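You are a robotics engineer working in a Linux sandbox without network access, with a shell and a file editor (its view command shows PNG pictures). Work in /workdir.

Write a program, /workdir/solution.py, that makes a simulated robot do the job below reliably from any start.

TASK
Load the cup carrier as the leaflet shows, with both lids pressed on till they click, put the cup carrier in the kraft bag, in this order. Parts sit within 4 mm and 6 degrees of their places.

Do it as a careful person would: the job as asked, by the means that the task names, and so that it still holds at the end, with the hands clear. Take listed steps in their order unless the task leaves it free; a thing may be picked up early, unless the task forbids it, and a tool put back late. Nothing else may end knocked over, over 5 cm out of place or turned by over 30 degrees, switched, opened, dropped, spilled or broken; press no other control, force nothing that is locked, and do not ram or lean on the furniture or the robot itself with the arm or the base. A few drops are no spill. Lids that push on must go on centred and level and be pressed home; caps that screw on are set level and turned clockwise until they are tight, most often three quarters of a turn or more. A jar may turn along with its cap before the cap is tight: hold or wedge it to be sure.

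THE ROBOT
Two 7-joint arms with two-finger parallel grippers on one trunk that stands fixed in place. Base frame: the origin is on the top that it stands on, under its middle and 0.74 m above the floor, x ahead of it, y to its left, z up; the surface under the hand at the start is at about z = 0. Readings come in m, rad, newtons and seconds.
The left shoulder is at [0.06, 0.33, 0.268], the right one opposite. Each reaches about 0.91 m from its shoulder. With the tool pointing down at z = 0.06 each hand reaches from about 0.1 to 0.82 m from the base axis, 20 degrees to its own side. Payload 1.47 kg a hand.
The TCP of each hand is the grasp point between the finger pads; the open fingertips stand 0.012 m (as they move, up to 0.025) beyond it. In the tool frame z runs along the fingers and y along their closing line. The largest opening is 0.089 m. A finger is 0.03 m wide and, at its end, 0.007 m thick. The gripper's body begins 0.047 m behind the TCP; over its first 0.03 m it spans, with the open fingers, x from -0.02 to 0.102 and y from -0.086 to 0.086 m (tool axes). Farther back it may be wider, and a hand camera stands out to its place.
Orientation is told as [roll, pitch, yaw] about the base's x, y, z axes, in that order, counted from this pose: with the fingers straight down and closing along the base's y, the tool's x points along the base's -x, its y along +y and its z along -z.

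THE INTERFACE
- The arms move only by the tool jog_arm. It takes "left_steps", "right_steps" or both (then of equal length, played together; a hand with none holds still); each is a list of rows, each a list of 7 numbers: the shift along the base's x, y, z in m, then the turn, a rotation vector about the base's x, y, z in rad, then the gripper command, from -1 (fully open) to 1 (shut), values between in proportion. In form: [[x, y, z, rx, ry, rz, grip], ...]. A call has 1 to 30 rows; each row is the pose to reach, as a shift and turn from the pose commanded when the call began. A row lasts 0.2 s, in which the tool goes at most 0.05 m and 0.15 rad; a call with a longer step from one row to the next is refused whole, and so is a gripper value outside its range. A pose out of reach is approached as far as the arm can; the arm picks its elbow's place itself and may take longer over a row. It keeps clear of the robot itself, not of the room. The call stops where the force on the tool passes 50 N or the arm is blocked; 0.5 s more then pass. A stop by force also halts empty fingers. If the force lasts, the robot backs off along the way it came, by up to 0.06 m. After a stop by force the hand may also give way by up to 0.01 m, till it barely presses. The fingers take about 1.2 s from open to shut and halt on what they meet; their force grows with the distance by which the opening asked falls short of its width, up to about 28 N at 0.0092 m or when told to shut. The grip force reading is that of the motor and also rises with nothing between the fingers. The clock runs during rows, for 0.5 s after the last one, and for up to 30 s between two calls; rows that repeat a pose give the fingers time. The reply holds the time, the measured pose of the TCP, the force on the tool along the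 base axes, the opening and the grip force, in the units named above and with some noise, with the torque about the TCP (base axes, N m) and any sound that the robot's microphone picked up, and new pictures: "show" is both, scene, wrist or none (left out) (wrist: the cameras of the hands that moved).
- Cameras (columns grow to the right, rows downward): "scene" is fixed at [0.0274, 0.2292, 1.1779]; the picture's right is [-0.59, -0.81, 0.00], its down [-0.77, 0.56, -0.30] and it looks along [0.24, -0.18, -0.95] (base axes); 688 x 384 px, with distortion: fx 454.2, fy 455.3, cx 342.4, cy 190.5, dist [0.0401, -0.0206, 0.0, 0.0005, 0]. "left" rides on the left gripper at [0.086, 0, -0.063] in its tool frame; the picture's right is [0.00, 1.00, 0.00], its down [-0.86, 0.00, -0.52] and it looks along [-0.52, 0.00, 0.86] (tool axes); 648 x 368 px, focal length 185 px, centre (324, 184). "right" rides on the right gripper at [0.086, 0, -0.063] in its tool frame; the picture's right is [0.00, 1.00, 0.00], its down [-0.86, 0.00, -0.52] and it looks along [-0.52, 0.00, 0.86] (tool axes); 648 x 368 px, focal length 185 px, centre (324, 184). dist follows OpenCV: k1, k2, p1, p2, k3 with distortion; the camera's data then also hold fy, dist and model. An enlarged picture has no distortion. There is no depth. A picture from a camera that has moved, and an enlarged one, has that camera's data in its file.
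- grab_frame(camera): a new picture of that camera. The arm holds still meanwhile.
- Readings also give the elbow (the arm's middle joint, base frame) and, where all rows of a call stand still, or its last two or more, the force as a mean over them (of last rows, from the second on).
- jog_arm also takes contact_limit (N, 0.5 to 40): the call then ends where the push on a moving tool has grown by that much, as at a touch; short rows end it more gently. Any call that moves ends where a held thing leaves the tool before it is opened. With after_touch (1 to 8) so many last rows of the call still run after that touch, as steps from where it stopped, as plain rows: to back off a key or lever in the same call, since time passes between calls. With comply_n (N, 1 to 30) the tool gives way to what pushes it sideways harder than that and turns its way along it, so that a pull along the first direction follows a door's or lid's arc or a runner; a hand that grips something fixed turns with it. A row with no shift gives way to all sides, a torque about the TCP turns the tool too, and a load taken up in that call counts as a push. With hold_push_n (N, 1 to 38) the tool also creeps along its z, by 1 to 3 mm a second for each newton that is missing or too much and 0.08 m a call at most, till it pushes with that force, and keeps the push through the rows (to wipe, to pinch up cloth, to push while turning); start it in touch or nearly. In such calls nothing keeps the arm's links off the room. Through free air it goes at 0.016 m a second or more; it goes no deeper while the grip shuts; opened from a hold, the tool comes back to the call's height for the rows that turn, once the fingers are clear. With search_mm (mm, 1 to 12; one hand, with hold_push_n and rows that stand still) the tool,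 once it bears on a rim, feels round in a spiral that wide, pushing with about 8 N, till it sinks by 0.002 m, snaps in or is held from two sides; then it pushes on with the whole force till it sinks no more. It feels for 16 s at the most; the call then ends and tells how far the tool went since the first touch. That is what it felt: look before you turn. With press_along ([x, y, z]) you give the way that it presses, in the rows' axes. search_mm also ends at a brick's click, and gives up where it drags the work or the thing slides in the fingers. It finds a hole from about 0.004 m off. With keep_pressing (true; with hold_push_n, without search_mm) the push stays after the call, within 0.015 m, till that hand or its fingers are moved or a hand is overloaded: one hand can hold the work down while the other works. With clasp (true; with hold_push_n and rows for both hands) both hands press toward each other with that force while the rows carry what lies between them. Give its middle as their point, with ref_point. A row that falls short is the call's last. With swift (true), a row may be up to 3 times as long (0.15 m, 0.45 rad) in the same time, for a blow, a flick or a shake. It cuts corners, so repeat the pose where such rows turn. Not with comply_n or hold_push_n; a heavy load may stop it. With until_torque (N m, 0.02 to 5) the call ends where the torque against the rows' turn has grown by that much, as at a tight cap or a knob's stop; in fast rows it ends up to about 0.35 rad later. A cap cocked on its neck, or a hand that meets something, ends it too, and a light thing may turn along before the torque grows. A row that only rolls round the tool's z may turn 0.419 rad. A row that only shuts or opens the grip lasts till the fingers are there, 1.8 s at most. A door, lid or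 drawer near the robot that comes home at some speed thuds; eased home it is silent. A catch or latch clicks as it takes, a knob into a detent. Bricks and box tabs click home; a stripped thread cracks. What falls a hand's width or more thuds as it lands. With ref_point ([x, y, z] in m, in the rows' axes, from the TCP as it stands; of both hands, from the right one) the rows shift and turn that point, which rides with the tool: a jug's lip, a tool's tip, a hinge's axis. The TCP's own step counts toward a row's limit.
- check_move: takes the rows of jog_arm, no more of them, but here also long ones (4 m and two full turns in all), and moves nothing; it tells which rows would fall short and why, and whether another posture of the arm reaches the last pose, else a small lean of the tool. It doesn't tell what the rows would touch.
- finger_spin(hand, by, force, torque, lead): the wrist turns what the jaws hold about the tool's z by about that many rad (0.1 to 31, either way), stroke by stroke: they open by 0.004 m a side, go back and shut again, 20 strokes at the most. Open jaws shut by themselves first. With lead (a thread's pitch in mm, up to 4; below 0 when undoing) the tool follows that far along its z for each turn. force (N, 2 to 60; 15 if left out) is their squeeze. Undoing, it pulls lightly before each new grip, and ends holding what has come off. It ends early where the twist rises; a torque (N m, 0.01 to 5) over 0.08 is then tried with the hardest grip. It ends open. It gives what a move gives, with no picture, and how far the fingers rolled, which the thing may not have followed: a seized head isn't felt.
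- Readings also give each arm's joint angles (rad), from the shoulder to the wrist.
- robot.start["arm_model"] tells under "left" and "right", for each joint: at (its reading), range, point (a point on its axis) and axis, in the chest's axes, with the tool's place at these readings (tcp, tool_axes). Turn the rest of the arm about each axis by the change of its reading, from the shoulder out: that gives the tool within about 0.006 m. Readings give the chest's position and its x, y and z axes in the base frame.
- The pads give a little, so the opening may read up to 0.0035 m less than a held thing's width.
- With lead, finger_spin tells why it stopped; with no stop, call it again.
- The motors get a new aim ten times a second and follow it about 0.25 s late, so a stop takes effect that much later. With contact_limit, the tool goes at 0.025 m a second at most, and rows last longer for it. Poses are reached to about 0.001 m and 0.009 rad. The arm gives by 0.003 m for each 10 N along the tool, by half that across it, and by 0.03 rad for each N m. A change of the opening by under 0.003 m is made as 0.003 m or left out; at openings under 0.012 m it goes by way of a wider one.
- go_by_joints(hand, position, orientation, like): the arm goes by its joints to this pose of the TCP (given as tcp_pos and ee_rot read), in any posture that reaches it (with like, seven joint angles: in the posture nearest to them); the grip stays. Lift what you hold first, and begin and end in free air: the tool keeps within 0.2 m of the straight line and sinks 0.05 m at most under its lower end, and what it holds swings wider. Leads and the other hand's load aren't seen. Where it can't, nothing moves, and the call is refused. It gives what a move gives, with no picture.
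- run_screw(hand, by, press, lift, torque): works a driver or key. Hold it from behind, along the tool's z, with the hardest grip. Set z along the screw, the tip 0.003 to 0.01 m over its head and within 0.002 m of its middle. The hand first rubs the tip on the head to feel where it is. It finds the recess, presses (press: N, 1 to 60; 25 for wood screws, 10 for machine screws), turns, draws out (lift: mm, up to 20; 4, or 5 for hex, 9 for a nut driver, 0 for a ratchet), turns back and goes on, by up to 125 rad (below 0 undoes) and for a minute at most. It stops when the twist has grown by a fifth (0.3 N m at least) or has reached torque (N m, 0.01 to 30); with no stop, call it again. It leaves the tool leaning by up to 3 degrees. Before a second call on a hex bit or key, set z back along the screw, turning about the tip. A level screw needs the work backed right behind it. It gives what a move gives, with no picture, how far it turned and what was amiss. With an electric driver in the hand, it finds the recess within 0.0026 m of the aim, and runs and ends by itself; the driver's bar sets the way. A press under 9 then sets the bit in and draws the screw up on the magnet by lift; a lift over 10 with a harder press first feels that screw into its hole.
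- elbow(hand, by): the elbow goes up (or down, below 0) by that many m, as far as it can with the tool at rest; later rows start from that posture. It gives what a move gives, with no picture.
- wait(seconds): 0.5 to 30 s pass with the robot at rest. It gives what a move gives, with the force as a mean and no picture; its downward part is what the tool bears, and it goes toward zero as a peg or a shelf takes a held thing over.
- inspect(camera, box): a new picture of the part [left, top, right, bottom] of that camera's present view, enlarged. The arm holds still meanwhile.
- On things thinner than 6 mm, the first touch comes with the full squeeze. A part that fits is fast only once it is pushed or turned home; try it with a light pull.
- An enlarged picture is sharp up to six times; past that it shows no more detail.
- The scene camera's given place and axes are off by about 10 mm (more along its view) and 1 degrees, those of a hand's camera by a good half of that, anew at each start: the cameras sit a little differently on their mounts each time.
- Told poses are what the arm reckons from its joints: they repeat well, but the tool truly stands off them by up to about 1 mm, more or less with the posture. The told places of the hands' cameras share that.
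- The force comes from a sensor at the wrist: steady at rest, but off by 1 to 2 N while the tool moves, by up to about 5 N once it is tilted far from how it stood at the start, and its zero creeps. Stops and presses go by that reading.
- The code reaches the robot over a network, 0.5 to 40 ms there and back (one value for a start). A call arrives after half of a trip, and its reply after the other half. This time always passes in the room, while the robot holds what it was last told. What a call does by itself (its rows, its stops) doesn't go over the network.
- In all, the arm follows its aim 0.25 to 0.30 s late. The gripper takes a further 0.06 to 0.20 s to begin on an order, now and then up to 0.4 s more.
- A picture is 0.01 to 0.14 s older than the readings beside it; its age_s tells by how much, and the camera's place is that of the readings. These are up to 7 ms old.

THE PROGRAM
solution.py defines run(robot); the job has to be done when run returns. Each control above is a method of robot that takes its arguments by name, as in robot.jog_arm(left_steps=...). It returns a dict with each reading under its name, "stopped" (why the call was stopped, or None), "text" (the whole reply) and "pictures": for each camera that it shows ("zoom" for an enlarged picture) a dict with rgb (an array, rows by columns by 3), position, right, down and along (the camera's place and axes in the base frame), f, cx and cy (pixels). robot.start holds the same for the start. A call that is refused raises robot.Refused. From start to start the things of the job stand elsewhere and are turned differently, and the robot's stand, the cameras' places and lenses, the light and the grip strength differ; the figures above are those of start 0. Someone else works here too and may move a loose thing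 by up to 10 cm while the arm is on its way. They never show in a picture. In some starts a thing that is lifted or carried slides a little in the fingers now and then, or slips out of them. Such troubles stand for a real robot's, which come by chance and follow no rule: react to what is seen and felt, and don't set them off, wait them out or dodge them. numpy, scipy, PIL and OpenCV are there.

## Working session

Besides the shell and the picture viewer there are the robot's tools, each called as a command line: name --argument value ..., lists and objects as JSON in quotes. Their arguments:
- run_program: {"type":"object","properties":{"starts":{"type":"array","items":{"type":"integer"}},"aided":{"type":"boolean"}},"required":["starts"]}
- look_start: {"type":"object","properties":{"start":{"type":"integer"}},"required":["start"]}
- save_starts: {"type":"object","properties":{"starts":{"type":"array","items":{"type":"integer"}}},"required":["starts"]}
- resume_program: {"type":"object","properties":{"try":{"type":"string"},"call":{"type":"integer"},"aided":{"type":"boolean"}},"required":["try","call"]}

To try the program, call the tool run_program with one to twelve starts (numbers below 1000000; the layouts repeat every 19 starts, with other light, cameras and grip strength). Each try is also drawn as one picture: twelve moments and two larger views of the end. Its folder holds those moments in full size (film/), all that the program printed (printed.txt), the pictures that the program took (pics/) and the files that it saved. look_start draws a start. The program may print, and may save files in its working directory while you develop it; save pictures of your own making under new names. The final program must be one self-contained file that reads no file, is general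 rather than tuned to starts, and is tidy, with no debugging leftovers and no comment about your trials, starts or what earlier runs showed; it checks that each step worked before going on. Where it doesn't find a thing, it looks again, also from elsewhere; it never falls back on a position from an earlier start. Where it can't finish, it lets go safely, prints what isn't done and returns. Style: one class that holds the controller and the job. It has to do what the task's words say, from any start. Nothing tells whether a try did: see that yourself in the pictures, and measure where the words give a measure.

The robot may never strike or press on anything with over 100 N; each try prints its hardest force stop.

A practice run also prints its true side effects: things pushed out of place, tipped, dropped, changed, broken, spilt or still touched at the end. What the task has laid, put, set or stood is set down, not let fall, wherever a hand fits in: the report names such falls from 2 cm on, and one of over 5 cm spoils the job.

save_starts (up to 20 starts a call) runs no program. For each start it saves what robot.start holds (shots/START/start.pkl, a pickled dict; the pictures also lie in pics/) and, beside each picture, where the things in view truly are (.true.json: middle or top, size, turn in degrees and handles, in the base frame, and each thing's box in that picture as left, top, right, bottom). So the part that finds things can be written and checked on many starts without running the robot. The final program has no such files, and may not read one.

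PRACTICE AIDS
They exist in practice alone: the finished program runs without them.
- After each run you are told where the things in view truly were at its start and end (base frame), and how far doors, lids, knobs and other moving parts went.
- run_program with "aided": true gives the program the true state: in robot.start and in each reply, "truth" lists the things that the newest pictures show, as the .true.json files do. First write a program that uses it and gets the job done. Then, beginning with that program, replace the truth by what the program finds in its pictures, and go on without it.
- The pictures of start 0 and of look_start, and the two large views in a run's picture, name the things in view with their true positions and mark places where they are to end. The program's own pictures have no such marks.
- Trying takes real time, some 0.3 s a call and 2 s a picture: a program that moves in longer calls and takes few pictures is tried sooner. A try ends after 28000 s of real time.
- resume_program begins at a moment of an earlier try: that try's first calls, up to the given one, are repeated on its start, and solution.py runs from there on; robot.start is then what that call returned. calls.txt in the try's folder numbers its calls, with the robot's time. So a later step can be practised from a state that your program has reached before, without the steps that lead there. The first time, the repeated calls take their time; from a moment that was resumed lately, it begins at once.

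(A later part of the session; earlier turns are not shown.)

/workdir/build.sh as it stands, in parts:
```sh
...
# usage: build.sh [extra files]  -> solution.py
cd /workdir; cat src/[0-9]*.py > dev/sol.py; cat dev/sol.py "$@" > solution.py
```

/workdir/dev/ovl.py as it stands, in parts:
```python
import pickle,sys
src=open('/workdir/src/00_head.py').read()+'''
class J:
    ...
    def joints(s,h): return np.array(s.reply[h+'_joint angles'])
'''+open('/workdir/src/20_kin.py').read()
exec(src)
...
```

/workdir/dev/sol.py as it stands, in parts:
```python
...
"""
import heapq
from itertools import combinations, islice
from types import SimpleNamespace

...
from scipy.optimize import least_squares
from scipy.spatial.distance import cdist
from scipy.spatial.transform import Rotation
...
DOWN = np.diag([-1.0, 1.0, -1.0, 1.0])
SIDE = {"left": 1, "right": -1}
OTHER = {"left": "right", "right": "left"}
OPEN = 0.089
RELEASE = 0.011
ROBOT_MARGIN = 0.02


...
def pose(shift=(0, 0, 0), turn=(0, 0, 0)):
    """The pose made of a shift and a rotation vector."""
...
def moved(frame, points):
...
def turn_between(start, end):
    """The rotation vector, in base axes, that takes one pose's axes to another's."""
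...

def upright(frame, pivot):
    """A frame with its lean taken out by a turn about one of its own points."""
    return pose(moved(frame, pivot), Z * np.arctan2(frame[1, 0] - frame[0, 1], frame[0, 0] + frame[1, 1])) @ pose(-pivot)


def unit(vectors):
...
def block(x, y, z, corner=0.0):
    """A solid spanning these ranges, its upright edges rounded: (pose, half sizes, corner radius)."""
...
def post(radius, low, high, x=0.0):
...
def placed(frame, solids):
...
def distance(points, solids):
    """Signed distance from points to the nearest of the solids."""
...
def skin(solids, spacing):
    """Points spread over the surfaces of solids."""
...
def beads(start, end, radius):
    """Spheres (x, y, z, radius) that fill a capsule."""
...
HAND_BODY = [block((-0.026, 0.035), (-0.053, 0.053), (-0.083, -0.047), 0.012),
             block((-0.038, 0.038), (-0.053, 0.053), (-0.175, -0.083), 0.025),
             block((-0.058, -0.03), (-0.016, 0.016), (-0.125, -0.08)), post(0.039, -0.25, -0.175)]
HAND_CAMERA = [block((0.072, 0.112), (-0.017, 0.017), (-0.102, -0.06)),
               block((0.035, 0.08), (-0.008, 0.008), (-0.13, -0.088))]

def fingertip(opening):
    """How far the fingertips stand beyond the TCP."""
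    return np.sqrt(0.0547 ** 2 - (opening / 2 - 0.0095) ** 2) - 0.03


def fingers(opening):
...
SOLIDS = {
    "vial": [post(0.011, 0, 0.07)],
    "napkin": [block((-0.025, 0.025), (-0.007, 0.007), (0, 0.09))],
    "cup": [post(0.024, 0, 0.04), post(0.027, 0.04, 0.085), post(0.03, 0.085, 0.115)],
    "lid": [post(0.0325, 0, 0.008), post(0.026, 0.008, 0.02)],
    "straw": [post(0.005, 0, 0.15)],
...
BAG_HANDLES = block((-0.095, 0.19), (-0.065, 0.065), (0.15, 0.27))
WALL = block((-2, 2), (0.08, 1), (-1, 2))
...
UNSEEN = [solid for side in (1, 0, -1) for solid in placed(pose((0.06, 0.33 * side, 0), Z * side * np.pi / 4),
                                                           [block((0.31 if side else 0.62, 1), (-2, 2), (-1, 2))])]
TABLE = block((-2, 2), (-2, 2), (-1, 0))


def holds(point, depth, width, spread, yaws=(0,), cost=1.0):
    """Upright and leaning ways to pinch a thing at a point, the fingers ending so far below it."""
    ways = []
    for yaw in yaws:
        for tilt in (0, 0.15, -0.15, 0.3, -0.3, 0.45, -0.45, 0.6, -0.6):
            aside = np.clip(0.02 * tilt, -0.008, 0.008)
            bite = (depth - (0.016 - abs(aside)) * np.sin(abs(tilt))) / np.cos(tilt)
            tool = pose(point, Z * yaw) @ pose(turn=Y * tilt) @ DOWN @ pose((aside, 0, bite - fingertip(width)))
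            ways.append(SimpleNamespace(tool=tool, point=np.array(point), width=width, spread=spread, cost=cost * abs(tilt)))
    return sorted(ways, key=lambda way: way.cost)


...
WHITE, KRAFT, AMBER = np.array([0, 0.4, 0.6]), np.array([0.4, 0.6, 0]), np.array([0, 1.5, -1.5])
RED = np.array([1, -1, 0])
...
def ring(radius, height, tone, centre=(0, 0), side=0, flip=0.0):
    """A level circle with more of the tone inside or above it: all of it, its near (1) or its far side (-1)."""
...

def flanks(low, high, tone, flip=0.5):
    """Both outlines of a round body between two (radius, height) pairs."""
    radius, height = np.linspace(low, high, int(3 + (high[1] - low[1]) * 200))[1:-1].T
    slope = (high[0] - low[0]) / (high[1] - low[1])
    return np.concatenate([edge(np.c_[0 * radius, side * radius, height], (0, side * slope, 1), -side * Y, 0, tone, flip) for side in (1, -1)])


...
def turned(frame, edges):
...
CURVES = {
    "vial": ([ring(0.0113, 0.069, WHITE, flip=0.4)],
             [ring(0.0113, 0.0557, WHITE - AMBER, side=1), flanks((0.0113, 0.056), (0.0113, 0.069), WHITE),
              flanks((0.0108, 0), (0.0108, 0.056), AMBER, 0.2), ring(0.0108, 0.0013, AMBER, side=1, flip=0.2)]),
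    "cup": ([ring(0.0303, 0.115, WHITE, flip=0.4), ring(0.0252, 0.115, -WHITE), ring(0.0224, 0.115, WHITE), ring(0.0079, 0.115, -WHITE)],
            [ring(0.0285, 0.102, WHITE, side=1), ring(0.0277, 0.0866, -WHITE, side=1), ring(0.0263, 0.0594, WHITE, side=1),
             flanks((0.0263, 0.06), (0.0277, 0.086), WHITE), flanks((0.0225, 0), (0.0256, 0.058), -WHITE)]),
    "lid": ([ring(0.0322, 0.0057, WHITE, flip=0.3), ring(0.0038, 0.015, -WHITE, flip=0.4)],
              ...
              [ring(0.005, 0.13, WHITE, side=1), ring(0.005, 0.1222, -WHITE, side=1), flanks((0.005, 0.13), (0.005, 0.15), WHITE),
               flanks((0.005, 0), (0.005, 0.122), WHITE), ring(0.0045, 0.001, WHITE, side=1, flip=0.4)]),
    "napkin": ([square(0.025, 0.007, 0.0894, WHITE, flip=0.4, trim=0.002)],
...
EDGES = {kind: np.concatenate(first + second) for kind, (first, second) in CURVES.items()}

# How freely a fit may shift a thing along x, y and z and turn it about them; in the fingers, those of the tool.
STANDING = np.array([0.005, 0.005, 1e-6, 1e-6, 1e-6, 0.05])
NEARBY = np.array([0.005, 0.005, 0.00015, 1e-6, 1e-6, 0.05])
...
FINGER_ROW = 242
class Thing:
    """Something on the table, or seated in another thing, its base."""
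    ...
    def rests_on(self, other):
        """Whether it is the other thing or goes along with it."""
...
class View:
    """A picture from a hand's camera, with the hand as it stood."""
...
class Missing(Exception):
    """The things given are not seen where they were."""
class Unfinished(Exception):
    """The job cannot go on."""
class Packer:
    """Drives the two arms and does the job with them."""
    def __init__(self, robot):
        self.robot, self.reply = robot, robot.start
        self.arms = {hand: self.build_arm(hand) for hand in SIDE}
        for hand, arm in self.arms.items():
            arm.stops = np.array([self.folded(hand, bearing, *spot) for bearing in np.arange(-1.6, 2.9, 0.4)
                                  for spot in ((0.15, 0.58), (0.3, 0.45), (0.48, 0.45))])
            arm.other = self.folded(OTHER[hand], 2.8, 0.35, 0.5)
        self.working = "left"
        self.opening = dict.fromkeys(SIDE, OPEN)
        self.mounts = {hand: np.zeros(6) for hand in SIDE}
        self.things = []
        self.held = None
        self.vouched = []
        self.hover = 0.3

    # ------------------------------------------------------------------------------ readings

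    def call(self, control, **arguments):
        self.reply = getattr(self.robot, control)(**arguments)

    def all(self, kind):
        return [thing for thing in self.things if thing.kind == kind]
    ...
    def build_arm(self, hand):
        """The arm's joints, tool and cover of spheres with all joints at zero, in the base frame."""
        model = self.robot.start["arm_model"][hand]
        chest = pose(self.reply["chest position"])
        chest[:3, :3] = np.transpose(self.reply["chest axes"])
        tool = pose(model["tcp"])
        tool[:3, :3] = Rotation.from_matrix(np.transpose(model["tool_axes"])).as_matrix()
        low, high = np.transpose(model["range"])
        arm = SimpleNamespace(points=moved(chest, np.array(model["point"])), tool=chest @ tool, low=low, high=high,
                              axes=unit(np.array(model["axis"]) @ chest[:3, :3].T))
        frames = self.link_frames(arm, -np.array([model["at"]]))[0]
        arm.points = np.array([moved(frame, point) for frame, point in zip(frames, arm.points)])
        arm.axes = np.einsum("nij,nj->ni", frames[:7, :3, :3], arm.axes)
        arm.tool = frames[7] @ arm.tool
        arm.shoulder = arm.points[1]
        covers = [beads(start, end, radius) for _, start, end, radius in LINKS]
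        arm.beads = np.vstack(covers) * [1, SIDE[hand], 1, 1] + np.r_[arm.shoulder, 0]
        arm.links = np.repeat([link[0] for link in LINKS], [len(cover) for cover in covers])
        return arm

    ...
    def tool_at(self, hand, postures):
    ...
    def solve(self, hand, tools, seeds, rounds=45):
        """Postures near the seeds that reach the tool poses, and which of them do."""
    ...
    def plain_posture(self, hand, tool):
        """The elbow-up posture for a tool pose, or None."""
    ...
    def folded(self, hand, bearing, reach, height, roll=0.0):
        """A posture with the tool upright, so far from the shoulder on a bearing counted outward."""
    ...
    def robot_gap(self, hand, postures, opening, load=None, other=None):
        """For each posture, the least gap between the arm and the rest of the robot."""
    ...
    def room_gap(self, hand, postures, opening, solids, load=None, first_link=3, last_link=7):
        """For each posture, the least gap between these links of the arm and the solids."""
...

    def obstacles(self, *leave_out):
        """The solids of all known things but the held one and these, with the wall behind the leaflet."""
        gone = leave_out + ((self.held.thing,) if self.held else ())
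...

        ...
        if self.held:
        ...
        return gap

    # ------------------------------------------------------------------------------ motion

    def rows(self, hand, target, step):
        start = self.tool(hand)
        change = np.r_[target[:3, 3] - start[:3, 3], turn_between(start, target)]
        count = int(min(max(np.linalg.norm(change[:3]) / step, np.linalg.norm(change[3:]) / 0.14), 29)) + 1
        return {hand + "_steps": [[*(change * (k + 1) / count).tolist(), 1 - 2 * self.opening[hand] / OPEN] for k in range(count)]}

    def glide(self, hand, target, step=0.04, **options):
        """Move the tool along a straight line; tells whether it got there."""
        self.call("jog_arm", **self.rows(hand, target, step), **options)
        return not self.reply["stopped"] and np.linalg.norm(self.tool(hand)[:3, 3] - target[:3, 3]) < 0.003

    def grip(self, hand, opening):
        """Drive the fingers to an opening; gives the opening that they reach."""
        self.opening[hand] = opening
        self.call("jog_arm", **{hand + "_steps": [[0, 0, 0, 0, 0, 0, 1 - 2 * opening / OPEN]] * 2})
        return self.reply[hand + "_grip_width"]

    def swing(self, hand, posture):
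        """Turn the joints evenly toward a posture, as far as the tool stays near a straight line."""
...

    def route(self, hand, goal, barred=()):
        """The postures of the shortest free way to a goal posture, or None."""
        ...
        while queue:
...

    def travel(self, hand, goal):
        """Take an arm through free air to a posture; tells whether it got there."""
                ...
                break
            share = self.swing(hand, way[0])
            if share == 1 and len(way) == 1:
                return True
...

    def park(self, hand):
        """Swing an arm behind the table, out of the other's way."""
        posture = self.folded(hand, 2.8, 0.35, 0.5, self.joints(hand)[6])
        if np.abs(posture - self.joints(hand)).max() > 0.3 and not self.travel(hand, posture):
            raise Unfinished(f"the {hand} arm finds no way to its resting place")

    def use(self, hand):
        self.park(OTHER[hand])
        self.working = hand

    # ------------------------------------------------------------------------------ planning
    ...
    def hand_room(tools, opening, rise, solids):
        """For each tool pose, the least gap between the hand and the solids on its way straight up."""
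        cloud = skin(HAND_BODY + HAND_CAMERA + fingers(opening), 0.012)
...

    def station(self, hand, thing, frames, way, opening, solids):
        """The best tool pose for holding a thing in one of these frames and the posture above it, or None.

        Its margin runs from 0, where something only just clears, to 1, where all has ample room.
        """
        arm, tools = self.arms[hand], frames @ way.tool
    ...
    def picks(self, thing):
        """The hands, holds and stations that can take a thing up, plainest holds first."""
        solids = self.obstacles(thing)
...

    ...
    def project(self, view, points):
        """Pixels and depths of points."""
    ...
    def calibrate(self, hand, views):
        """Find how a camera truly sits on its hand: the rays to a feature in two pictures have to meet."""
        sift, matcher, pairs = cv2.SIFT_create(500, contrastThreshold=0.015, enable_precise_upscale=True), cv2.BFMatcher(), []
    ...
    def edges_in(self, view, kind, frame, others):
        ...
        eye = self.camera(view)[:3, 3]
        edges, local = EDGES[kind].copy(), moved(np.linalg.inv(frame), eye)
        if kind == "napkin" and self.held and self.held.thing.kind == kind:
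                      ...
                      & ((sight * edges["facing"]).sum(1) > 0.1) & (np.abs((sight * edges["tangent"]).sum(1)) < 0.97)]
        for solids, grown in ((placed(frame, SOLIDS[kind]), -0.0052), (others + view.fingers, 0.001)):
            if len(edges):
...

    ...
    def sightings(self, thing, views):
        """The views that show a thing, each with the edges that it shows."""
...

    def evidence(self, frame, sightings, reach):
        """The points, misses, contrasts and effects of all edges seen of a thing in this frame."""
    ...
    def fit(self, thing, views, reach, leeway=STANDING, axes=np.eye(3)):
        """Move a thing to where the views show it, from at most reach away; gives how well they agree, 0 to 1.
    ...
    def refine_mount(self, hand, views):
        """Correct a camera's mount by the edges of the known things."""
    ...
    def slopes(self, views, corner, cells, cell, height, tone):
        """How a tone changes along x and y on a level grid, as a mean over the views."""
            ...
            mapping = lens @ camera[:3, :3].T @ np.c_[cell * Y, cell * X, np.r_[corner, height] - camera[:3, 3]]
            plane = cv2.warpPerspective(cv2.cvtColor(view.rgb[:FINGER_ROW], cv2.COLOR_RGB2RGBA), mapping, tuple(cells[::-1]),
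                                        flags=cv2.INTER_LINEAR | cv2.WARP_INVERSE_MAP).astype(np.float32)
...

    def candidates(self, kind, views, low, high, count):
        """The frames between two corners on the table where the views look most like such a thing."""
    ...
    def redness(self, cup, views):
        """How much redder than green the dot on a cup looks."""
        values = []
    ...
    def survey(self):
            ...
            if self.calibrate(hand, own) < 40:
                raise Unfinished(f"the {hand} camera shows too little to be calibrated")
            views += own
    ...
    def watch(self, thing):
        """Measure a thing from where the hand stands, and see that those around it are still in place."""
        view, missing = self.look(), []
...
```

```bash
cd /workdir && cp -r src /tmp/src_old && python3 - <<'E'
def sub(path,a,b,n=1):
    s=open(path).read(); assert s.count(a)>=1,(path,a); open(path,'w').write(s.replace(a,b,n))
def between(path,a,b,new):
    s=open(path).read(); i=s.index(a); j=s.index(b,i) if b else len(s); open(path,'w').write(s[:i]+new+s[j:])

# ---------------- head
sub('src/00_head.py','import heapq\nfrom itertools import combinations, islice','import heapq\nfrom collections import Counter\nfrom itertools import combinations, islice, product')
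sub('src/00_head.py','from scipy.spatial.distance import cdist','from scipy.spatial import Delaunay\nfrom scipy.spatial.distance import cdist')
sub('src/00_head.py','''def upright(frame, pivot):
    """A frame with its lean taken out by a turn about one of its own points."""
    return pose(''','''def lean(frame):
    return np.arccos(np.clip(frame[..., 2, 2], -1, 1))


def about(point, turn):
    """The turn about a point, as a pose."""
    return pose(point, turn) @ pose(-np.array(point))


def steadied(frame, pivot):
    """A frame with a slight lean taken out by a turn about one of its own points."""
    if lean(frame) > 0.15:
        return frame
    return pose(''')
sub('src/00_head.py','''

def fingertip(opening):''','''HAND_SKIN = skin(HAND_BODY + HAND_CAMERA, 0.012)


def fingertip(opening):''')

# ---------------- things
between('src/10_things.py','def holds(',None,'''SKINS = {kind: skin(solids, 0.02) for kind, solids in SOLIDS.items()}
BEADS = {"vial": beads(Z * 0.008, Z * 0.06, 0.013), "straw": beads(Z * 0.006, Z * 0.145, 0.008),
         "cup": beads(Z * 0.02, Z * 0.09, 0.032), "lid": beads(Z * 0.01, Z * 0.011, 0.033),
         "napkin": np.vstack([beads((x, 0, 0.01), (x, 0, 0.08), 0.016) for x in (-0.014, 0.014)]),
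         "carrier": np.vstack([beads((-0.075, y, z), (0.075, y, z), 0.027) for y in (-0.034, 0.034) for z in (0.025, 0.075, 0.125)])}
ROUND = np.array([pose(turn=Z * yaw) for yaw in np.radians(np.arange(0, 360, 15))])
SPINS = dict.fromkeys(("napkin", "carrier"), ROUND[::12])


def holds(point, depth, width, spread, cost, turns=ROUND[:1], tilts=(0, 0.15, 0.3, 0.45, 0.6)):
    """Upright and leaning ways to pinch a thing at a point, the fingers ending so far below it."""
    ways = []
    for turn, tilt in product(turns, np.union1d(tilts, np.negative(tilts))):
        aside = np.clip(0.02 * tilt, -0.008, 0.008)
        bite = (depth - (0.016 - abs(aside)) * np.sin(abs(tilt))) / np.cos(tilt)
        tool = pose(point) @ turn @ pose(turn=Y * tilt) @ DOWN @ pose((aside, 0, bite - fingertip(width)))
        ways.append(SimpleNamespace(tool=tool, point=np.array(point), width=width, spread=spread, cost=cost * abs(tilt)))
    return sorted(ways, key=lambda way: way.cost)


def side_holds(kind, heights, depth, width, spread, turn=ROUND[0]):
    """Ways to pinch a thing that lies on its side, so that the hand can stand it up."""
    turns = turn @ pose(turn=Y * np.pi / 2) @ ROUND[::12]
    ways = [way for height in heights for way in holds(Z * height, depth, width, spread, 0.2, turns, (0, 0.25, 0.5, 0.7, 0.9))
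            if way.tool[2, 2] < 0.01 and distance(moved(way.tool, HAND_SKIN), SOLIDS[kind]).min() > 0.004]
    return sorted(ways, key=lambda way: way.cost)


HOLDS = {
    "vial": holds((0, 0, 0.061), 0.009, 0.022, 0.042, 0.5),
    "napkin": holds((0, 0, 0.083), 0.007, 0.05, 0.064, 0.3, ROUND[6:7]),
    "cup": holds((0, 0, 0.107), 0.011, 0.059, 0.082, 1),
    "lid": holds((0, 0, 0.015), 0.0052, 0.052, 0.074, 1.3),
    "straw": holds((0, 0, 0.139), 0.009, 0.01, 0.028, 0.7),
    "carrier": holds((0, -0.014, 0.165), 0.011, 0.006, 0.022, 1, ROUND[6::12]),
}
SIDE_HOLDS = {
    "vial": side_holds("vial", (0.055, 0.035), 0.009, 0.022, 0.038),
    "napkin": side_holds("napkin", (0.07, 0.045), 0.0058, 0.05, 0.064, ROUND[6]),
    "cup": side_holds("cup", (0.075,), 0.014, 0.055, 0.08),
    "straw": side_holds("straw", (0.125, 0.1, 0.07), 0.004, 0.01, 0.024),
}


def headroom(kind, frame):
    """How far a thing has to rise from this frame to pass over all others."""
    return (0.22 if kind == "lid" else 0.19) - moved(frame, SKINS[kind])[:, 2].min()


# The leaflet: the order of the parts and their seats in the carrier, the red cup's first.
ORDER = ("vial", "napkin", "cup", "lid", "straw", "carrier")
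SEATS = {"vial": [(0.049, 0.036, 0.012), (-0.049, 0.036, 0.012)], "napkin": [(0, 0.036, 0.012)],
         "cup": [(-0.0515, -0.0175, 0.012), (0.0515, -0.0175, 0.012)], "straw": [(0.08, 0.036, 0.012), (-0.08, 0.036, 0.012)]}
APPROACH = {"vial": 0.046, "napkin": 0.046, "cup": 0.05, "lid": 0.03, "straw": 0.046, "carrier": 0.17}
STOCK = [("napkin", (0.05, 0, 0.005)), ("straw", (-0.025, 0, 0.005)), ("straw", (-0.075, 0, 0.005))]
COUNTS = {"leaflet": 1, "bag": 1, "carrier": 1, "stand": 1, "cup": 2, "lid": 2, "vial": 2}
SPOTS = {"right": [(0.3, -0.28), (0.26, -0.06), (0.3, -0.5), (0.42, -0.1), (0.1, -0.58)],
         "left": [(0.26, 0.06), (0.3, 0.28), (0.25, 0.52), (0.08, 0.58), (0.42, 0.2)]}
''')
sub('src/10_things.py','TABLE = block((-2, 2), (-2, 2), (-1, 0))\n\n\n','TABLE = block((-2, 2), (-2, 2), (-1, 0))\n')

# ---------------- edges
sub('src/12_edges.py','''def flanks(''','''def ends(top, foot, height, top_tone, foot_tone):
    """What a round body with these radii shows of its two ends once it lies on its side."""
    upper, lower = ring(top, height, -top_tone, side=1, flip=0.4), ring(foot, 0, foot_tone, side=-1, flip=0.4)
    upper["facing"], lower["facing"] = unit(upper["facing"] - 2 * Z), -Z
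    return np.concatenate([upper, lower])


def flanks(''')
sub('src/12_edges.py','ring(0.0108, 0.0013, AMBER, side=1, flip=0.2)]),','ring(0.0108, 0.0013, AMBER, side=1, flip=0.2),\n              ends(0.0113, 0.0108, 0.069, WHITE, AMBER)]),')
sub('src/12_edges.py','flanks((0.0225, 0), (0.0256, 0.058), -WHITE)]),','flanks((0.0225, 0), (0.0256, 0.058), -WHITE),\n             ends(0.0303, 0.0225, 0.115, WHITE, -WHITE)]),')
sub('src/12_edges.py','ring(0.0045, 0.001, WHITE, side=1, flip=0.4)]),','ring(0.0045, 0.001, WHITE, side=1, flip=0.4), ends(0.0045, 0.0045, 0.15, WHITE, WHITE)]),')
between('src/12_edges.py','\n# How freely a fit may',None,'''

def facing_edges(kind, eye):
    """The edges of a thing that face an eye, both in its own frame."""
    edges, far = EDGES[kind].copy(), np.hypot(*eye[:2]) + 1e-9
    if kind in ("vial", "cup", "lid", "straw"):
        flank = ~edges["facing"].any(1)
        points, tangents = edges["point"][flank], edges["tangent"][flank]
        sine = (points[:, 1] + tangents[:, 1] * (eye[2] - points[:, 2])) / far
        edges["point"][flank, :2] = points[:, 1:2] * np.c_[sine, np.sqrt(np.maximum(1 - sine ** 2, 0))]
        edges["facing"][flank] = (np.abs(sine) < 0.8)[:, None] * unit(X + Z * eye[2] / far)
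        edges = turned(pose(turn=Z * np.arctan2(eye[1], eye[0])), edges)
    sight = unit(eye - edges["point"])
    return edges[((sight * edges["facing"]).sum(1) > 0.1) & (np.abs((sight * edges["tangent"]).sum(1)) < 0.97)]


def rests(kind, leans, heights=(0,)):
    """Frames of a thing that leans so much, its middle over the origin and its lowest point at one of the heights."""
    frames = []
    for angle, height in product(leans, heights):
        points = moved(pose(turn=X * angle), EDGES[kind]["point"])
        frames.append(pose((0, -(points[:, 1].min() + points[:, 1].max()) / 2, height - points[:, 2].min()), X * angle))
    return frames


# How a thing that has fallen may have come to rest, other than standing on the table: (flat, propped up).
SHELVES = (0.04, 0.05)
FALLEN = {kind: (rests(kind, [np.pi / 2], (0, *SHELVES)) + [pose(Z * height) for height in SHELVES],
                 rests(kind, (0.4, 0.7, 1, 1.3, 1.85, 2.15))) for kind in ("vial", "napkin", "straw")}
FALLEN["cup"] = rests("cup", [1.503]), rests("cup", (0.6, 0.9, 1.2))
FALLEN["lid"] = [pose(Z * height) for height in SHELVES], rests("lid", (0.3, 0.6))

# How freely a fit may shift a thing along x, y and z and turn it about them; in the fingers, those of the tool.
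STANDING = np.array([0.005, 0.005, 1e-6, 1e-6, 1e-6, 0.05])
NEARBY = np.array([0.005, 0.005, 0.002, 1e-6, 1e-6, 0.05])
SEATED = np.array([0.002, 0.002, 0.001, 0.025, 0.025, 0.01])
PROPPED = np.array([0.005, 0.005, 0.005, 0.1, 0.1, 0.05])
GRIPPED = np.array([0.0015, 0.00015, 0.0015, 0.002, 0.03, 0.002])
SURE = 0.3
''')

# ---------------- class
sub('src/15_class.py','''        self.vouched = []
        self.hover = 0.3
''','''        self.hover = 0.3
        self.ground = None
        self.clicked = False
        self.vouched, self.failures = [], []
''')
sub('src/15_class.py','''(**arguments)
''','''(**arguments)
        self.clicked |= "snap" in self.reply["text"]
''')
sub('src/20_kin.py','''low, high = np.transpose(model["range"])
''','''low, high = np.transpose(model["range"])
        high[3] = min(high[3], 2.95)
''')

# ---------------- motion
between('src/30_motion.py','    def obstacles(','    # ------------------------------------------------------------------------------ motion','''    def obstacles(self, moving=None):
        """The solids of all known things but the one that moves, with the wall behind the leaflet."""
        extra = {"leaflet": [WALL], "bag": [] if moving and moving.kind == "carrier" else [BAG_HANDLES]}
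        return [solid for thing in self.things if not thing.rests_on(moving)
                for solid in placed(thing.frame, SOLIDS[thing.kind] + extra.get(thing.kind, []))] + ([] if self.all("leaflet") else UNSEEN)

    @staticmethod
    def load_beads(thing, way):
        """Spheres, in the tool frame, round a thing that is held this way."""
        return np.c_[moved(np.linalg.inv(way.tool), BEADS[thing.kind][:, :3]), BEADS[thing.kind][:, 3]]

    def transit_gap(self, hand, postures):
        """For each posture, how much room is left beyond what a move through free air needs."""
        held, opening = self.held, self.opening[hand]
        load = self.load_beads(held, self.way) if held else None
        low = block((-2, 2), (-2, 2), (-1, 0.165 if self.all("bag") else 0.275))
        gap = np.min([self.robot_gap(hand, postures, opening, load) - 0.02,
                      self.room_gap(hand, postures, opening, self.obstacles(held) + [TABLE], load) - 0.02,
                      self.room_gap(hand, postures, opening, [low], load, first_link=7)], 0)
        if held and held.kind in ("cup", "carrier"):
            leans = lean(self.tool_at(hand, postures) @ np.linalg.inv(self.way.tool))
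            gap = np.minimum(gap, 0.1 * (0.12 + 2 * lean(self.way.tool @ DOWN) - leans))
        return gap

''')
sub('src/30_motion.py','''    def rows(self, hand, target, step):
        start = self.tool(hand)
        change = np.r_[target[:3, 3] - start[:3, 3], turn_between(start, target)]
        count = int(min(max(np.linalg.norm(change[:3]) / step, np.linalg.norm(change[3:]) / 0.14), 29)) + 1
        return {hand + "_steps": [[*(change * (k + 1) / count).tolist(), 1 - 2 * self.opening[hand] / OPEN] for k in range(count)]}

    def glide(self, hand, target, step=0.04, **options):
        """Move the tool along a straight line; tells whether it got there."""
        self.call("jog_arm", **self.rows(hand, target, step), **options)
''','''    def jog(self, hand, changes, **options):
        rows = [[*map(float, change), 1 - 2 * self.opening[hand] / OPEN] for change in changes]
        self.call("jog_arm", **{hand + "_steps": rows}, **options)

    def glide(self, hand, target, step, **options):
        """Move the tool along a straight line; tells whether it got there."""
        start = self.tool(hand)
        change = np.r_[target[:3, 3] - start[:3, 3], turn_between(start, target)]
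        count = int(min(max(np.linalg.norm(change[:3]) / step, np.linalg.norm(change[3:]) / 0.05), 29)) + 1
        self.jog(hand, np.linspace(0, change, count + 1)[1:], **options)
''')
sub('src/30_motion.py','''self.call("jog_arm", **{hand + "_steps": [[0, 0, 0, 0, 0, 0, 1 - 2 * opening / OPEN]] * 2})''','self.jog(hand, np.zeros((2, 6)))')
sub('src/30_motion.py','''    def route(''','''    def carry(self, hand, posture):
        """Follow the way toward a posture gently and with the carrier level, so that nothing in it tips."""
        joints, start = self.joints(hand), self.tool(hand)
        for share in (1, 0.5, 0.3, 0.15):
            ease = share * (1 - np.cos(np.linspace(0, np.pi, 31))) / 2
            tools = self.tool_at(hand, joints + np.outer(ease, posture - joints))
            tools = np.array([steadied(tool @ np.linalg.inv(self.way.tool), self.way.point) @ self.way.tool for tool in tools])
            if max(np.linalg.norm(np.diff(tools[:, :3, 3], axis=0), axis=1).max() / 0.025,
                   np.linalg.norm(turn_between(tools[:-1], tools[1:]), axis=1).max() / 0.09) < 1:
                break
        changes = np.c_[tools[:, :3, 3] - tools[0, :3, 3], turn_between(start, tools)]
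        self.jog(hand, changes[1:])
        return share if np.linalg.norm(self.tool(hand)[:3, 3] - start[:3, 3] - changes[-1, :3]) < 0.01 else 0

    def route(''')
sub('src/30_motion.py','''            share = self.swing(hand, way[0])
''','''            share = (self.carry if self.held and self.held.kind == "carrier" else self.swing)(hand, way[0])
            if self.held:
                self.check_grip()
''')
sub('src/00_head.py','ROBOT_MARGIN = 0.02\n','')
sub('src/15_class.py','        self.held = None\n','        self.held = self.way = None\n')
E
cat > src/40_plan.py <<'E'

    # ------------------------------------------------------------------------------ planning

    @staticmethod
    def hand_room(tools, opening, rise, solids):
        """For each tool pose, the least gap between the hand and the solids on its way straight up."""
        cloud = np.vstack([HAND_SKIN, skin(fingers(opening), 0.012)])
        near = [solid for solid in solids if distance(tools[0, :3, 3] + np.outer((0, 0.1, 0.2), Z), [solid]).min() < 0.3]
        points = cloud @ np.swapaxes(tools[:, :3, :3], 1, 2) + tools[:, None, :3, 3]
        gaps = [distance(points + Z * up, near).min(1) for up in np.linspace(0, rise, 4) ** 2 / rise]
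        return np.min(gaps + [points[:, :len(HAND_SKIN), 2].min(1)], 0)

    def station(self, hand, thing, frames, way, opening, solids):
        """The best tool pose for holding a thing in one of these frames and the posture above it, or None.

        Its margin runs from 0, where something only just clears, to 1, where all has ample room.
        """
        arm, tools, rise = self.arms[hand], frames @ way.tool, max(headroom(thing.kind, frames[0]), 0.05)
        tools = tools[(np.abs(tools[:, 2, 1]) < 0.14) & (tools[:, 2, 2] < 0.05)]
        offset = frames[0, :3, 3] - arm.shoulder
        if not len(tools) or np.hypot(*offset[:2]) > 0.72 + 0.25 * np.hypot(*tools[0, :2, 2]):
            return None
        # The fingers come as close to what a lying thing rests on as the thing's own underside.
        margin = np.minimum((self.hand_room(pose(Z * 0.004 * (lean(frames[0]) > 1)) @ tools, opening, rise, solids) - 0.003) / 0.012, 1)
        for side, tool in self.failures:
            alike = (np.linalg.norm(tools[:, :3, 3] - tool[:3, 3], axis=1) < 0.03) & (np.linalg.norm(turn_between(tool, tools), axis=1) < 0.5)
            margin = np.where(alike & (side == hand), margin / 3 - 0.05, margin)
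        seeds = [[-SIDE[hand] * np.arctan2(offset[1], offset[0]) - swivel, -0.3, swivel, 1.9, 0, 1.5, roll]
                 for swivel, roll in ((0, -1.6), (0, 1.6), (0.6, -1.5), (-0.6, -1.5), (0.6, 1.5), (-0.6, 1.5))]
        tools, margin = np.repeat(tools, len(seeds), 0), np.repeat(margin, len(seeds))
        postures = above = np.resize(seeds, (len(tools), 7))
        load = self.load_beads(thing, way) - [0, 0, 0, 0.025]
        for up in np.linspace(rise, 0, 5):
            keep = margin > 0
            if not keep.any():
                return None
            tools, margin, above = tools[keep], margin[keep], above[keep]
            postures, good = self.solve(hand, pose(Z * up) @ tools, postures[keep], 25 if up == rise else 6)
            if up == rise:
                above = postures
            slack = np.minimum(np.minimum(postures - arm.low, arm.high - postures).min(1), postures[:, 3] - 0.5)
            gaps = np.minimum(self.robot_gap(hand, postures, opening, load, arm.other),
                              self.room_gap(hand, postures, opening, solids + [TABLE], last_link=6))
            margin = np.min([margin, np.where(good, (slack - 0.05) / 0.15, -1), (gaps - 0.017) / 0.025], 0)
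        merit = np.sqrt(np.maximum(margin, 0)) - 0.1 * np.abs(above[:, [2, 4]]).sum(1) - 0.01 * np.abs(above[:, 6])
        best = np.argmax(merit - (margin <= 0))
        return SimpleNamespace(margin=margin[best], merit=merit[best], tool=tools[best], above=above[best]) if margin[best] > 0 else None

    def picks(self, thing):
        """The hands, holds and stations that can take a thing up, plainest holds first."""
        solids = self.obstacles(thing)
        frames = steadied(thing.frame, HOLDS[thing.kind][0].point) @ SPINS.get(thing.kind, ROUND)[:1 if thing.kind == "carrier" else None]
        for way in HOLDS[thing.kind] if lean(thing.frame) < 0.85 else SIDE_HOLDS.get(thing.kind, []):
            for hand in (self.working, OTHER[self.working]):
                pick = self.station(hand, thing, frames, way, way.spread, solids)
                if pick:
                    yield hand, way, pick

    def plan(self, thing, seats, picks, spins=None):
        """The best of these picks that also brings the thing to one of the seats, or None."""
        solids, best = self.obstacles(thing), None
        spins = SPINS.get(thing.kind, ROUND) if spins is None else spins
        for hand, way, pick in picks:
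            handicap = way.cost + 0.1 * (hand != self.working)
            if best and best.merit > 0.95 - way.cost:
                break
            for seat in seats:
                if not best or pick.merit - handicap > best.merit:
                    place = self.station(hand, thing, seat.frame @ spins, way, way.width + RELEASE, solids)
                    merit = place and 0.75 * min(pick.merit, place.merit) + 0.25 * max(pick.merit, place.merit) - handicap
                    if place and (not best or merit > best.merit):
                        best = SimpleNamespace(merit=merit, thing=thing, hand=hand, way=way, pick=pick, place=place, seat=seat)
        return best

    def free_spots(self, thing, hand):
        """Frames on the table where a thing has room and this hand can work on it, the roomiest first."""
        grid = np.stack(np.meshgrid(np.arange(-0.2, 0.7, 0.02), np.arange(-0.8, 0.8, 0.02), [0]), -1).reshape(-1, 3)
        grid = grid[self.ground.find_simplex(grid[:, :2]) >= 0]
        spins, probes = ROUND[:1], np.array([(0, 0, 0.01, 0.06), (0, 0, 0.2, 0.08)])
        if thing.kind == "carrier":
            spins, probes = ROUND, np.array([(x, y, 0.01, 0.03) for x in np.linspace(-0.08, 0.08, 6) for y in (-0.04, 0, 0.04)]
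                                            + [(x, y, 0.2, 0.08) for x in (-0.07, 0, 0.07) for y in (-0.02, 0.05)])
        frames = np.array([pose(point) @ spins for point in grid]).reshape(-1, 4, 4)
        bases = [solid for arm in self.arms.values() for solid in placed(pose(arm.shoulder * [1, 1, 0]), [post(0.07, 0, 0.4)])]
        solids = self.obstacles(thing) + bases + [block((-0.15, 0.08), (-0.05, 0.05), (0, 0.4))]
        solids += placed(self.all("bag")[0].frame, [block((-0.09, 0.09), (-0.13, 0.13), (0, 0.15))])
        room = (distance(probes[:, :3] @ np.swapaxes(frames[:, :3, :3], 1, 2) + frames[:, None, :3, 3], solids) - probes[:, 3]).min(1)
        reach = {side: np.linalg.norm(frames[:, :2, 3] - arm.shoulder[:2], axis=1) for side, arm in self.arms.items()}
        merit = np.minimum(room, 0.03) - 0.1 * np.abs(reach[hand] - 0.38) - 0.05 * np.maximum(reach[OTHER[hand]] - 0.55, 0)
        merit[room < 0] = -np.inf
        while np.isfinite(merit.max()):
            frame = frames[np.argmax(merit)]
            yield frame
            merit[(np.linalg.norm(frames[:, :2, 3] - frame[:2, 3], axis=1) < 0.06) & (frames[:, :3, 0] @ frame[:3, 0] > 0.8)] = -np.inf

    def plan_shift(self, thing, picks, part=None):
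        """A plan that stands a thing on a free spot, if a part is given one where that part can then be loaded; or None."""
        base, place, hand = thing.base, thing.place, max(picks, key=lambda pick: pick[2].merit, default=[None])[0]
        if hand and part not in (None, thing):
            thing.base, thing.place = None, pose(-Z)
            hand = max(self.picks(part), key=lambda pick: pick[2].merit, default=[None])[0]
            thing.base, thing.place = base, place
        for frame in islice(self.free_spots(thing, hand), 14) if hand else ():
            shift = self.plan(thing, [Thing(thing.kind, frame)], picks, ROUND[:1 if thing.kind == "carrier" else None])
            if shift and part:
                thing.base, thing.place = None, shift.place.tool @ np.linalg.inv(shift.way.tool)
                loading = self.plan(part, self.seats(part), self.picks(part))
                thing.base, thing.place = base, place
            if shift and (not part or loading and loading.place.margin > 0.1):
                return shift
        return None

    def next_move(self, part):
        """The plan that seats a part, or else one that shifts it, the carrier or a neighbour so that it can be seated."""
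        if self.held:
            picks = [(self.working, self.way, SimpleNamespace(merit=1))]
            direct = self.held is part and self.plan(part, self.seats(part), picks)
            return direct or self.plan_shift(self.held, picks, part) or self.plan_shift(self.held, picks)
        direct = self.plan(part, self.seats(part), self.picks(part))
        if direct and direct.place.margin > 0.08:
            return direct
        picks, carrier = list(self.picks(part)), self.all("carrier")[0]
        if picks and lean(part.frame) > 0.15:
            return self.plan_shift(part, picks, part) or direct or self.plan_shift(part, picks)
        movers = [carrier, part] if picks else [thing for thing in self.things if thing.kind in HOLDS and not thing.base and thing is not part
                                                and np.linalg.norm(thing.frame[:2, 3] - part.frame[:2, 3]) < 0.25]
        shifts = (self.plan_shift(thing, list(self.picks(thing)), part) for thing in dict.fromkeys(movers))
        return next(filter(None, shifts), direct)
E
cat > src/70_job.py <<'E'

    # ------------------------------------------------------------------------------ handling

    def rise(self):
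        """Take the working hand straight up to where it can travel."""
        tool = self.tool(self.working)
        up = headroom(self.held.kind, tool @ np.linalg.inv(self.way.tool)) if self.held else self.hover - tool[2, 3]
        if up > 0.002:
            self.glide(self.working, pose(Z * up) @ tool, 0.02 if self.held else 0.03)

    def check_grip(self):
        """Let the held thing follow the hand, or raise Missing if the fingers have lost it."""
        thing = self.held
        thing.frame = self.tool(self.working) @ np.linalg.inv(self.way.tool)
        if self.reply[self.working + "_grip_width"] < self.way.gripped - 0.004:
            self.held, origin = None, self.way.origin
            near = np.linalg.norm(origin.frame[:2, 3] - thing.frame[:2, 3]) < 0.05
            thing.base, thing.place = (origin.base, origin.place) if near else (None, pose(thing.frame[:3, 3] * [1, 1, 0]))
            raise Missing(thing)

    def measure_grasp(self, view):
        """See how the held thing sits in the fingers now; it may have slid and turned between them."""
        self.check_grip()
        thing, before = self.held, self.held.frame
        views, pinch, axes = [self.close_up(view, moved(before, SKINS[thing.kind]), 20)], moved(before, self.way.point), view.tool[:3, :3]
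        best, least = before, 0.25
        for slide, turn in product((0, 0.004, 0.008, 0.012), (0, -0.06, 0.06, -0.14, 0.14, -0.25, 0.25)):
            thing.frame = pose(-Z * slide) @ about(pinch, axes[:, 1] * turn) @ before
            score = self.fit(thing, views, 0.003, GRIPPED, axes) - 3 * slide - 0.15 * abs(turn)
            if score > least:
                best, least = thing.frame, score + 0.02
        thing.frame, self.way.tool = best, np.linalg.inv(best) @ view.tool

    def take(self, plan):
        """Pick a thing up as planned; tells whether the arm got to it."""
        thing, hand, way = plan.thing, plan.hand, plan.way
        if thing.kind != "carrier":
            thing.frame = thing.frame @ np.linalg.inv(steadied(thing.frame, way.point)) @ plan.pick.tool @ np.linalg.inv(way.tool)
        self.use(hand)
        self.grip(hand, way.spread)
        if not self.travel(hand, plan.pick.above):
            return False
        self.hover = self.tool(hand)[2, 3]
        self.watch(thing)
        if not self.glide(hand, pose(Z * 0.04) @ steadied(thing.frame, way.point) @ way.tool, 0.02):
            return False
        self.watch(thing)
        tool = steadied(thing.frame, way.point) @ way.tool
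        self.glide(hand, tool, 0.005, contact_limit=4)
        if np.linalg.norm(self.tool(hand)[:3, 3] - tool[:3, 3]) > 0.003:
            return False
        gripped = self.grip(hand, max(way.width - 0.011, 0))
        if abs(gripped - way.width) > 0.0045:
            self.grip(hand, way.spread)
            return False
        grasp = np.linalg.inv(self.tool(hand)) @ thing.frame
        pinch = moved(grasp, way.point)
        grasp = pose(-Y * pinch[1]) @ about(pinch, np.cross(grasp[:3, :3] @ way.tool[:3, 1], Y)) @ grasp
        self.way = SimpleNamespace(tool=np.linalg.inv(grasp), point=way.point, width=way.width, cost=0, gripped=gripped,
                                   origin=Thing(thing.kind, thing.place, thing.base))
        self.held, thing.base = thing, None
        self.measure_grasp(self.look())
        self.rise()
        self.check_grip()
        return True

    def felt(self):
        """The force and the torque on the working hand at rest."""
        self.call("wait", seconds=0.5)
        return np.array([self.reply[self.working + name] for name in ("_contact_force", "_ft_torque")])

    def lower(self, tool):
        """Let the held thing down until it bears on something; tells whether that is at this tool pose."""
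        self.glide(self.working, pose(-Z * 0.0025) @ tool, 0.005, contact_limit=4)
        return self.tool(self.working)[2, 3] - tool[2, 3] < 0.003

    def press_on(self, tool):
        """Ease the held lid over the rim that it meets at this tool pose and press it; tells whether it clicked.

        A lid that is centred sinks freely for a few mm. Else the torque tells on which side it has caught.
        """
        hand, rim, self.clicked = self.working, tool[2, 3], False
        for _ in range(8):
            self.glide(hand, pose(Z * 0.003) @ tool, 0.005, contact_limit=4)
            if self.reply["stopped"]:
                return self.clicked
            self.glide(hand, pose(Z * 0.003) @ tool, 0.01)
            free = self.felt()
            self.glide(hand, pose(-Z * 0.0045) @ tool, 0.0015)
            force, torque = self.felt() - free
            self.check_grip()
            reached = self.tool(hand)[:3, 3]
            if reached[2] < rim - 0.0019 or self.clicked:
                break
            caught = reached + np.cross(force, torque) / max(force @ force, 1) - self.held.frame[:3, 3]
            rim, tool[:2, 3] = max(rim, reached[2]), reached[:2] + 0.001 * unit(caught[:2])
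            self.jog(hand, [(0, 0, 0.007, 0, 0, 0)])
        else:
            return False
        for force in (22, 28, 34):
            if not self.clicked:
                self.jog(hand, np.zeros((6, 6)), hold_push_n=force, press_along=[0, 0, -1])
        return self.clicked

    def put(self, plan):
        """Set the held thing into its seat as planned and let go; tells whether it went in."""
        thing, hand, base = plan.thing, plan.hand, plan.seat.base
        seat = Thing(thing.kind, plan.seat.place, base)
        seat.frame = plan.place.tool @ np.linalg.inv(plan.way.tool)
        if not self.travel(hand, plan.place.above):
            return False
        self.hover = self.tool(hand)[2, 3]
        for near in (False, True):
            if near and not self.glide(hand, pose(Z * (APPROACH[thing.kind] if base else 0.03)) @ seat.frame @ self.way.tool, 0.02):
                return False
            self.check_grip()
            self.measure_grasp(self.watch(base) if base else self.look())
            if np.linalg.norm(turn_between(plan.place.tool, seat.frame @ self.way.tool)) > 0.1:
                return False
        pressed = thing.kind == "lid" and bool(base)
        if not (self.press_on if pressed else self.lower)(seat.frame @ self.way.tool):
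            return False
        self.check_grip()
        self.grip(hand, self.way.width + RELEASE)
        self.held, thing.base, thing.place = None, base, seat.place @ pose(-Z * 0.005 * pressed)
        self.rise()
        self.check_load(thing, [self.watch(thing)])
        return True

    def let_go(self):
        """Stand whatever is held on a free spot, or else let it straight down, and draw the hand back."""
        try:
            plan = self.held and self.plan_shift(self.held, [(self.working, self.way, SimpleNamespace(merit=1))])
            if plan:
                self.put(plan)
        except Missing:
            pass
        if self.held:
            self.lower(pose(-Z * self.held.frame[2, 3]) @ self.tool(self.working))
            self.grip(self.working, self.way.width + RELEASE)
            self.held = None
        self.rise()

    # ------------------------------------------------------------------------------ the job

    def seats(self, thing):
        """The free places where a thing may end."""
        if thing.kind == "carrier":
            return [Thing(thing.kind, pose((x, 0, 0.001), Z * np.pi / 2), self.all("bag")[0]) for x in (0, 0.012)]
        if thing.kind == "lid":
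            seats = [Thing(thing.kind, pose(Z * 0.115), cup) for cup in self.all("cup")]
        else:
            seats = [Thing(thing.kind, pose(seat), self.all("carrier")[0]) for seat in SEATS[thing.kind]]
        if thing.kind == "cup":
            return [seats[thing.colour == "green"]]
        return [seat for seat in seats if not any(other is not thing and other.base is seat.base and
                                                  np.linalg.norm(other.place[:2, 3] - seat.place[:2, 3]) < 0.01 for other in self.things)]

    def seated(self, thing):
        """Whether a thing is in its place. A lid is given a cup for its base only once it has clicked."""
        middle = Z * SKINS[thing.kind][:, 2].max() / 2
        leeway = {"carrier": 0.025, "lid": 0.012}.get(thing.kind, 0.0038)
        return any(thing.base is seat.base and lean(thing.place) < 0.1
                   and np.linalg.norm(moved(thing.place, middle) - moved(seat.place, middle)) < leeway for seat in self.seats(thing))

    def undone(self):
        parts = [thing for kind in ORDER for thing in sorted(self.all(kind), key=lambda thing: thing.colour != "red")]
        return [part for part in parts if not self.seated(part)]

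    def advance(self, part):
        """Do the next move toward seating a part."""
        plan = self.next_move(part)
        if not plan:
            raise Unfinished(f"no hand can bring a {part.kind} to its place")
        for step, station, target in ((self.take, plan.pick, plan.thing), (self.put, plan.place, plan.seat.base))[bool(self.held):]:
            if not step(plan):
                self.failures.append((plan.hand, station.tool))
                raise Missing(*[target][:bool(target) and len(self.failures) % 2 == 0])

    def recover(self, part, missing):
        """Draw back and look for the things that were not where they had been."""
        while missing:
            try:
                self.rise()
                thing = missing.pop(0)
                if not self.find_again(thing) and not thing.base and (thing is part or thing.kind in ("carrier", "bag")):
                    raise Unfinished(f"a {thing.kind} is nowhere to be seen")
            except Missing as more:
                missing += more.args
        self.rise()

    def pack(self):
        self.survey()
        tries = Counter()
        while self.undone():
            part = self.undone()[0]
            if not tries[part]:
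                self.vouched, self.failures = [], []
            tries[part] += 1
            if tries[part] > 14:
                raise Unfinished(f"a {part.kind} does not go into its place")
            try:
                self.advance(part)
            except Missing as missing:
                self.recover(part, list(missing.args))

    def work(self):
        try:
            self.pack()
        except (Unfinished, self.robot.Refused) as reason:
            self.let_go()
            left = [part.kind for part in self.undone()] if self.ground else ORDER
            print(f"Stopped, since {reason}. Not in place: {', '.join(left)}.")
        self.park(self.working)


def run(robot):
    Packer(robot).work()
E
python3 - <<'E'
import os; os.chdir('/workdir')
def sub(path,a,b,n=1):
    s=open(path).read(); assert s.count(a)>=1,(path,a); open(path,'w').write(s.replace(a,b,n))
def between(path,a,b,new):
    s=open(path).read(); i=s.index(a); j=s.index(b,i) if b else len(s); open(path,'w').write(s[:i]+new+s[j:])
between('src/30_motion.py','    def park(',None,'''    def park(self, hand):
        """Swing an arm behind the table, out of the other's way; tells whether it is there."""
        posture = self.folded(hand, 2.8, 0.35, 0.5, self.joints(hand)[6])
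        return np.abs(posture - self.joints(hand)).max() < 0.3 or self.travel(hand, posture)

    def use(self, hand):
        if not self.park(OTHER[hand]):
            raise Unfinished(f"the {OTHER[hand]} arm finds no way to its resting place")
        self.working = hand
''')
between('src/50_see.py','''        edges, local = EDGES[kind].copy()''','        for solids, grown in','''        edges = facing_edges(kind, moved(np.linalg.inv(frame), eye))
        if kind == "napkin" and self.held and self.held.kind == kind:
            edges["point"][:, 0] *= self.way.gripped / 0.0504
        pixels, depth = self.project(view, moved(frame, edges["point"]))
        edges = edges[(depth > 0.03) & (depth < 0.6) & (np.abs(pixels - view.size / 2) < view.size / 2 - 4).all(1)]
''')
sub('src/50_see.py','''    def evidence(''','''    def shown(self, thing, views):
        """The share of a thing's edges that the best of the views shows."""
        return max((len(edges) for _, edges in self.sightings(thing, views)), default=0) / len(EDGES[thing.kind])

    def evidence(''')
sub('src/50_see.py','''            plane = cv2.warpPerspective(cv2.cvtColor(view.rgb[:FINGER_ROW], cv2.COLOR_RGB2RGBA)''','''            above_fingers = view.rgb[:max(int(view.centre[1] + 0.316 * view.focal), 1)]
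            plane = cv2.warpPerspective(cv2.cvtColor(above_fingers, cv2.COLOR_RGB2RGBA)''')
between('src/50_see.py','    def candidates(',None,'''    def candidates(self, kind, views, low, high, rests):
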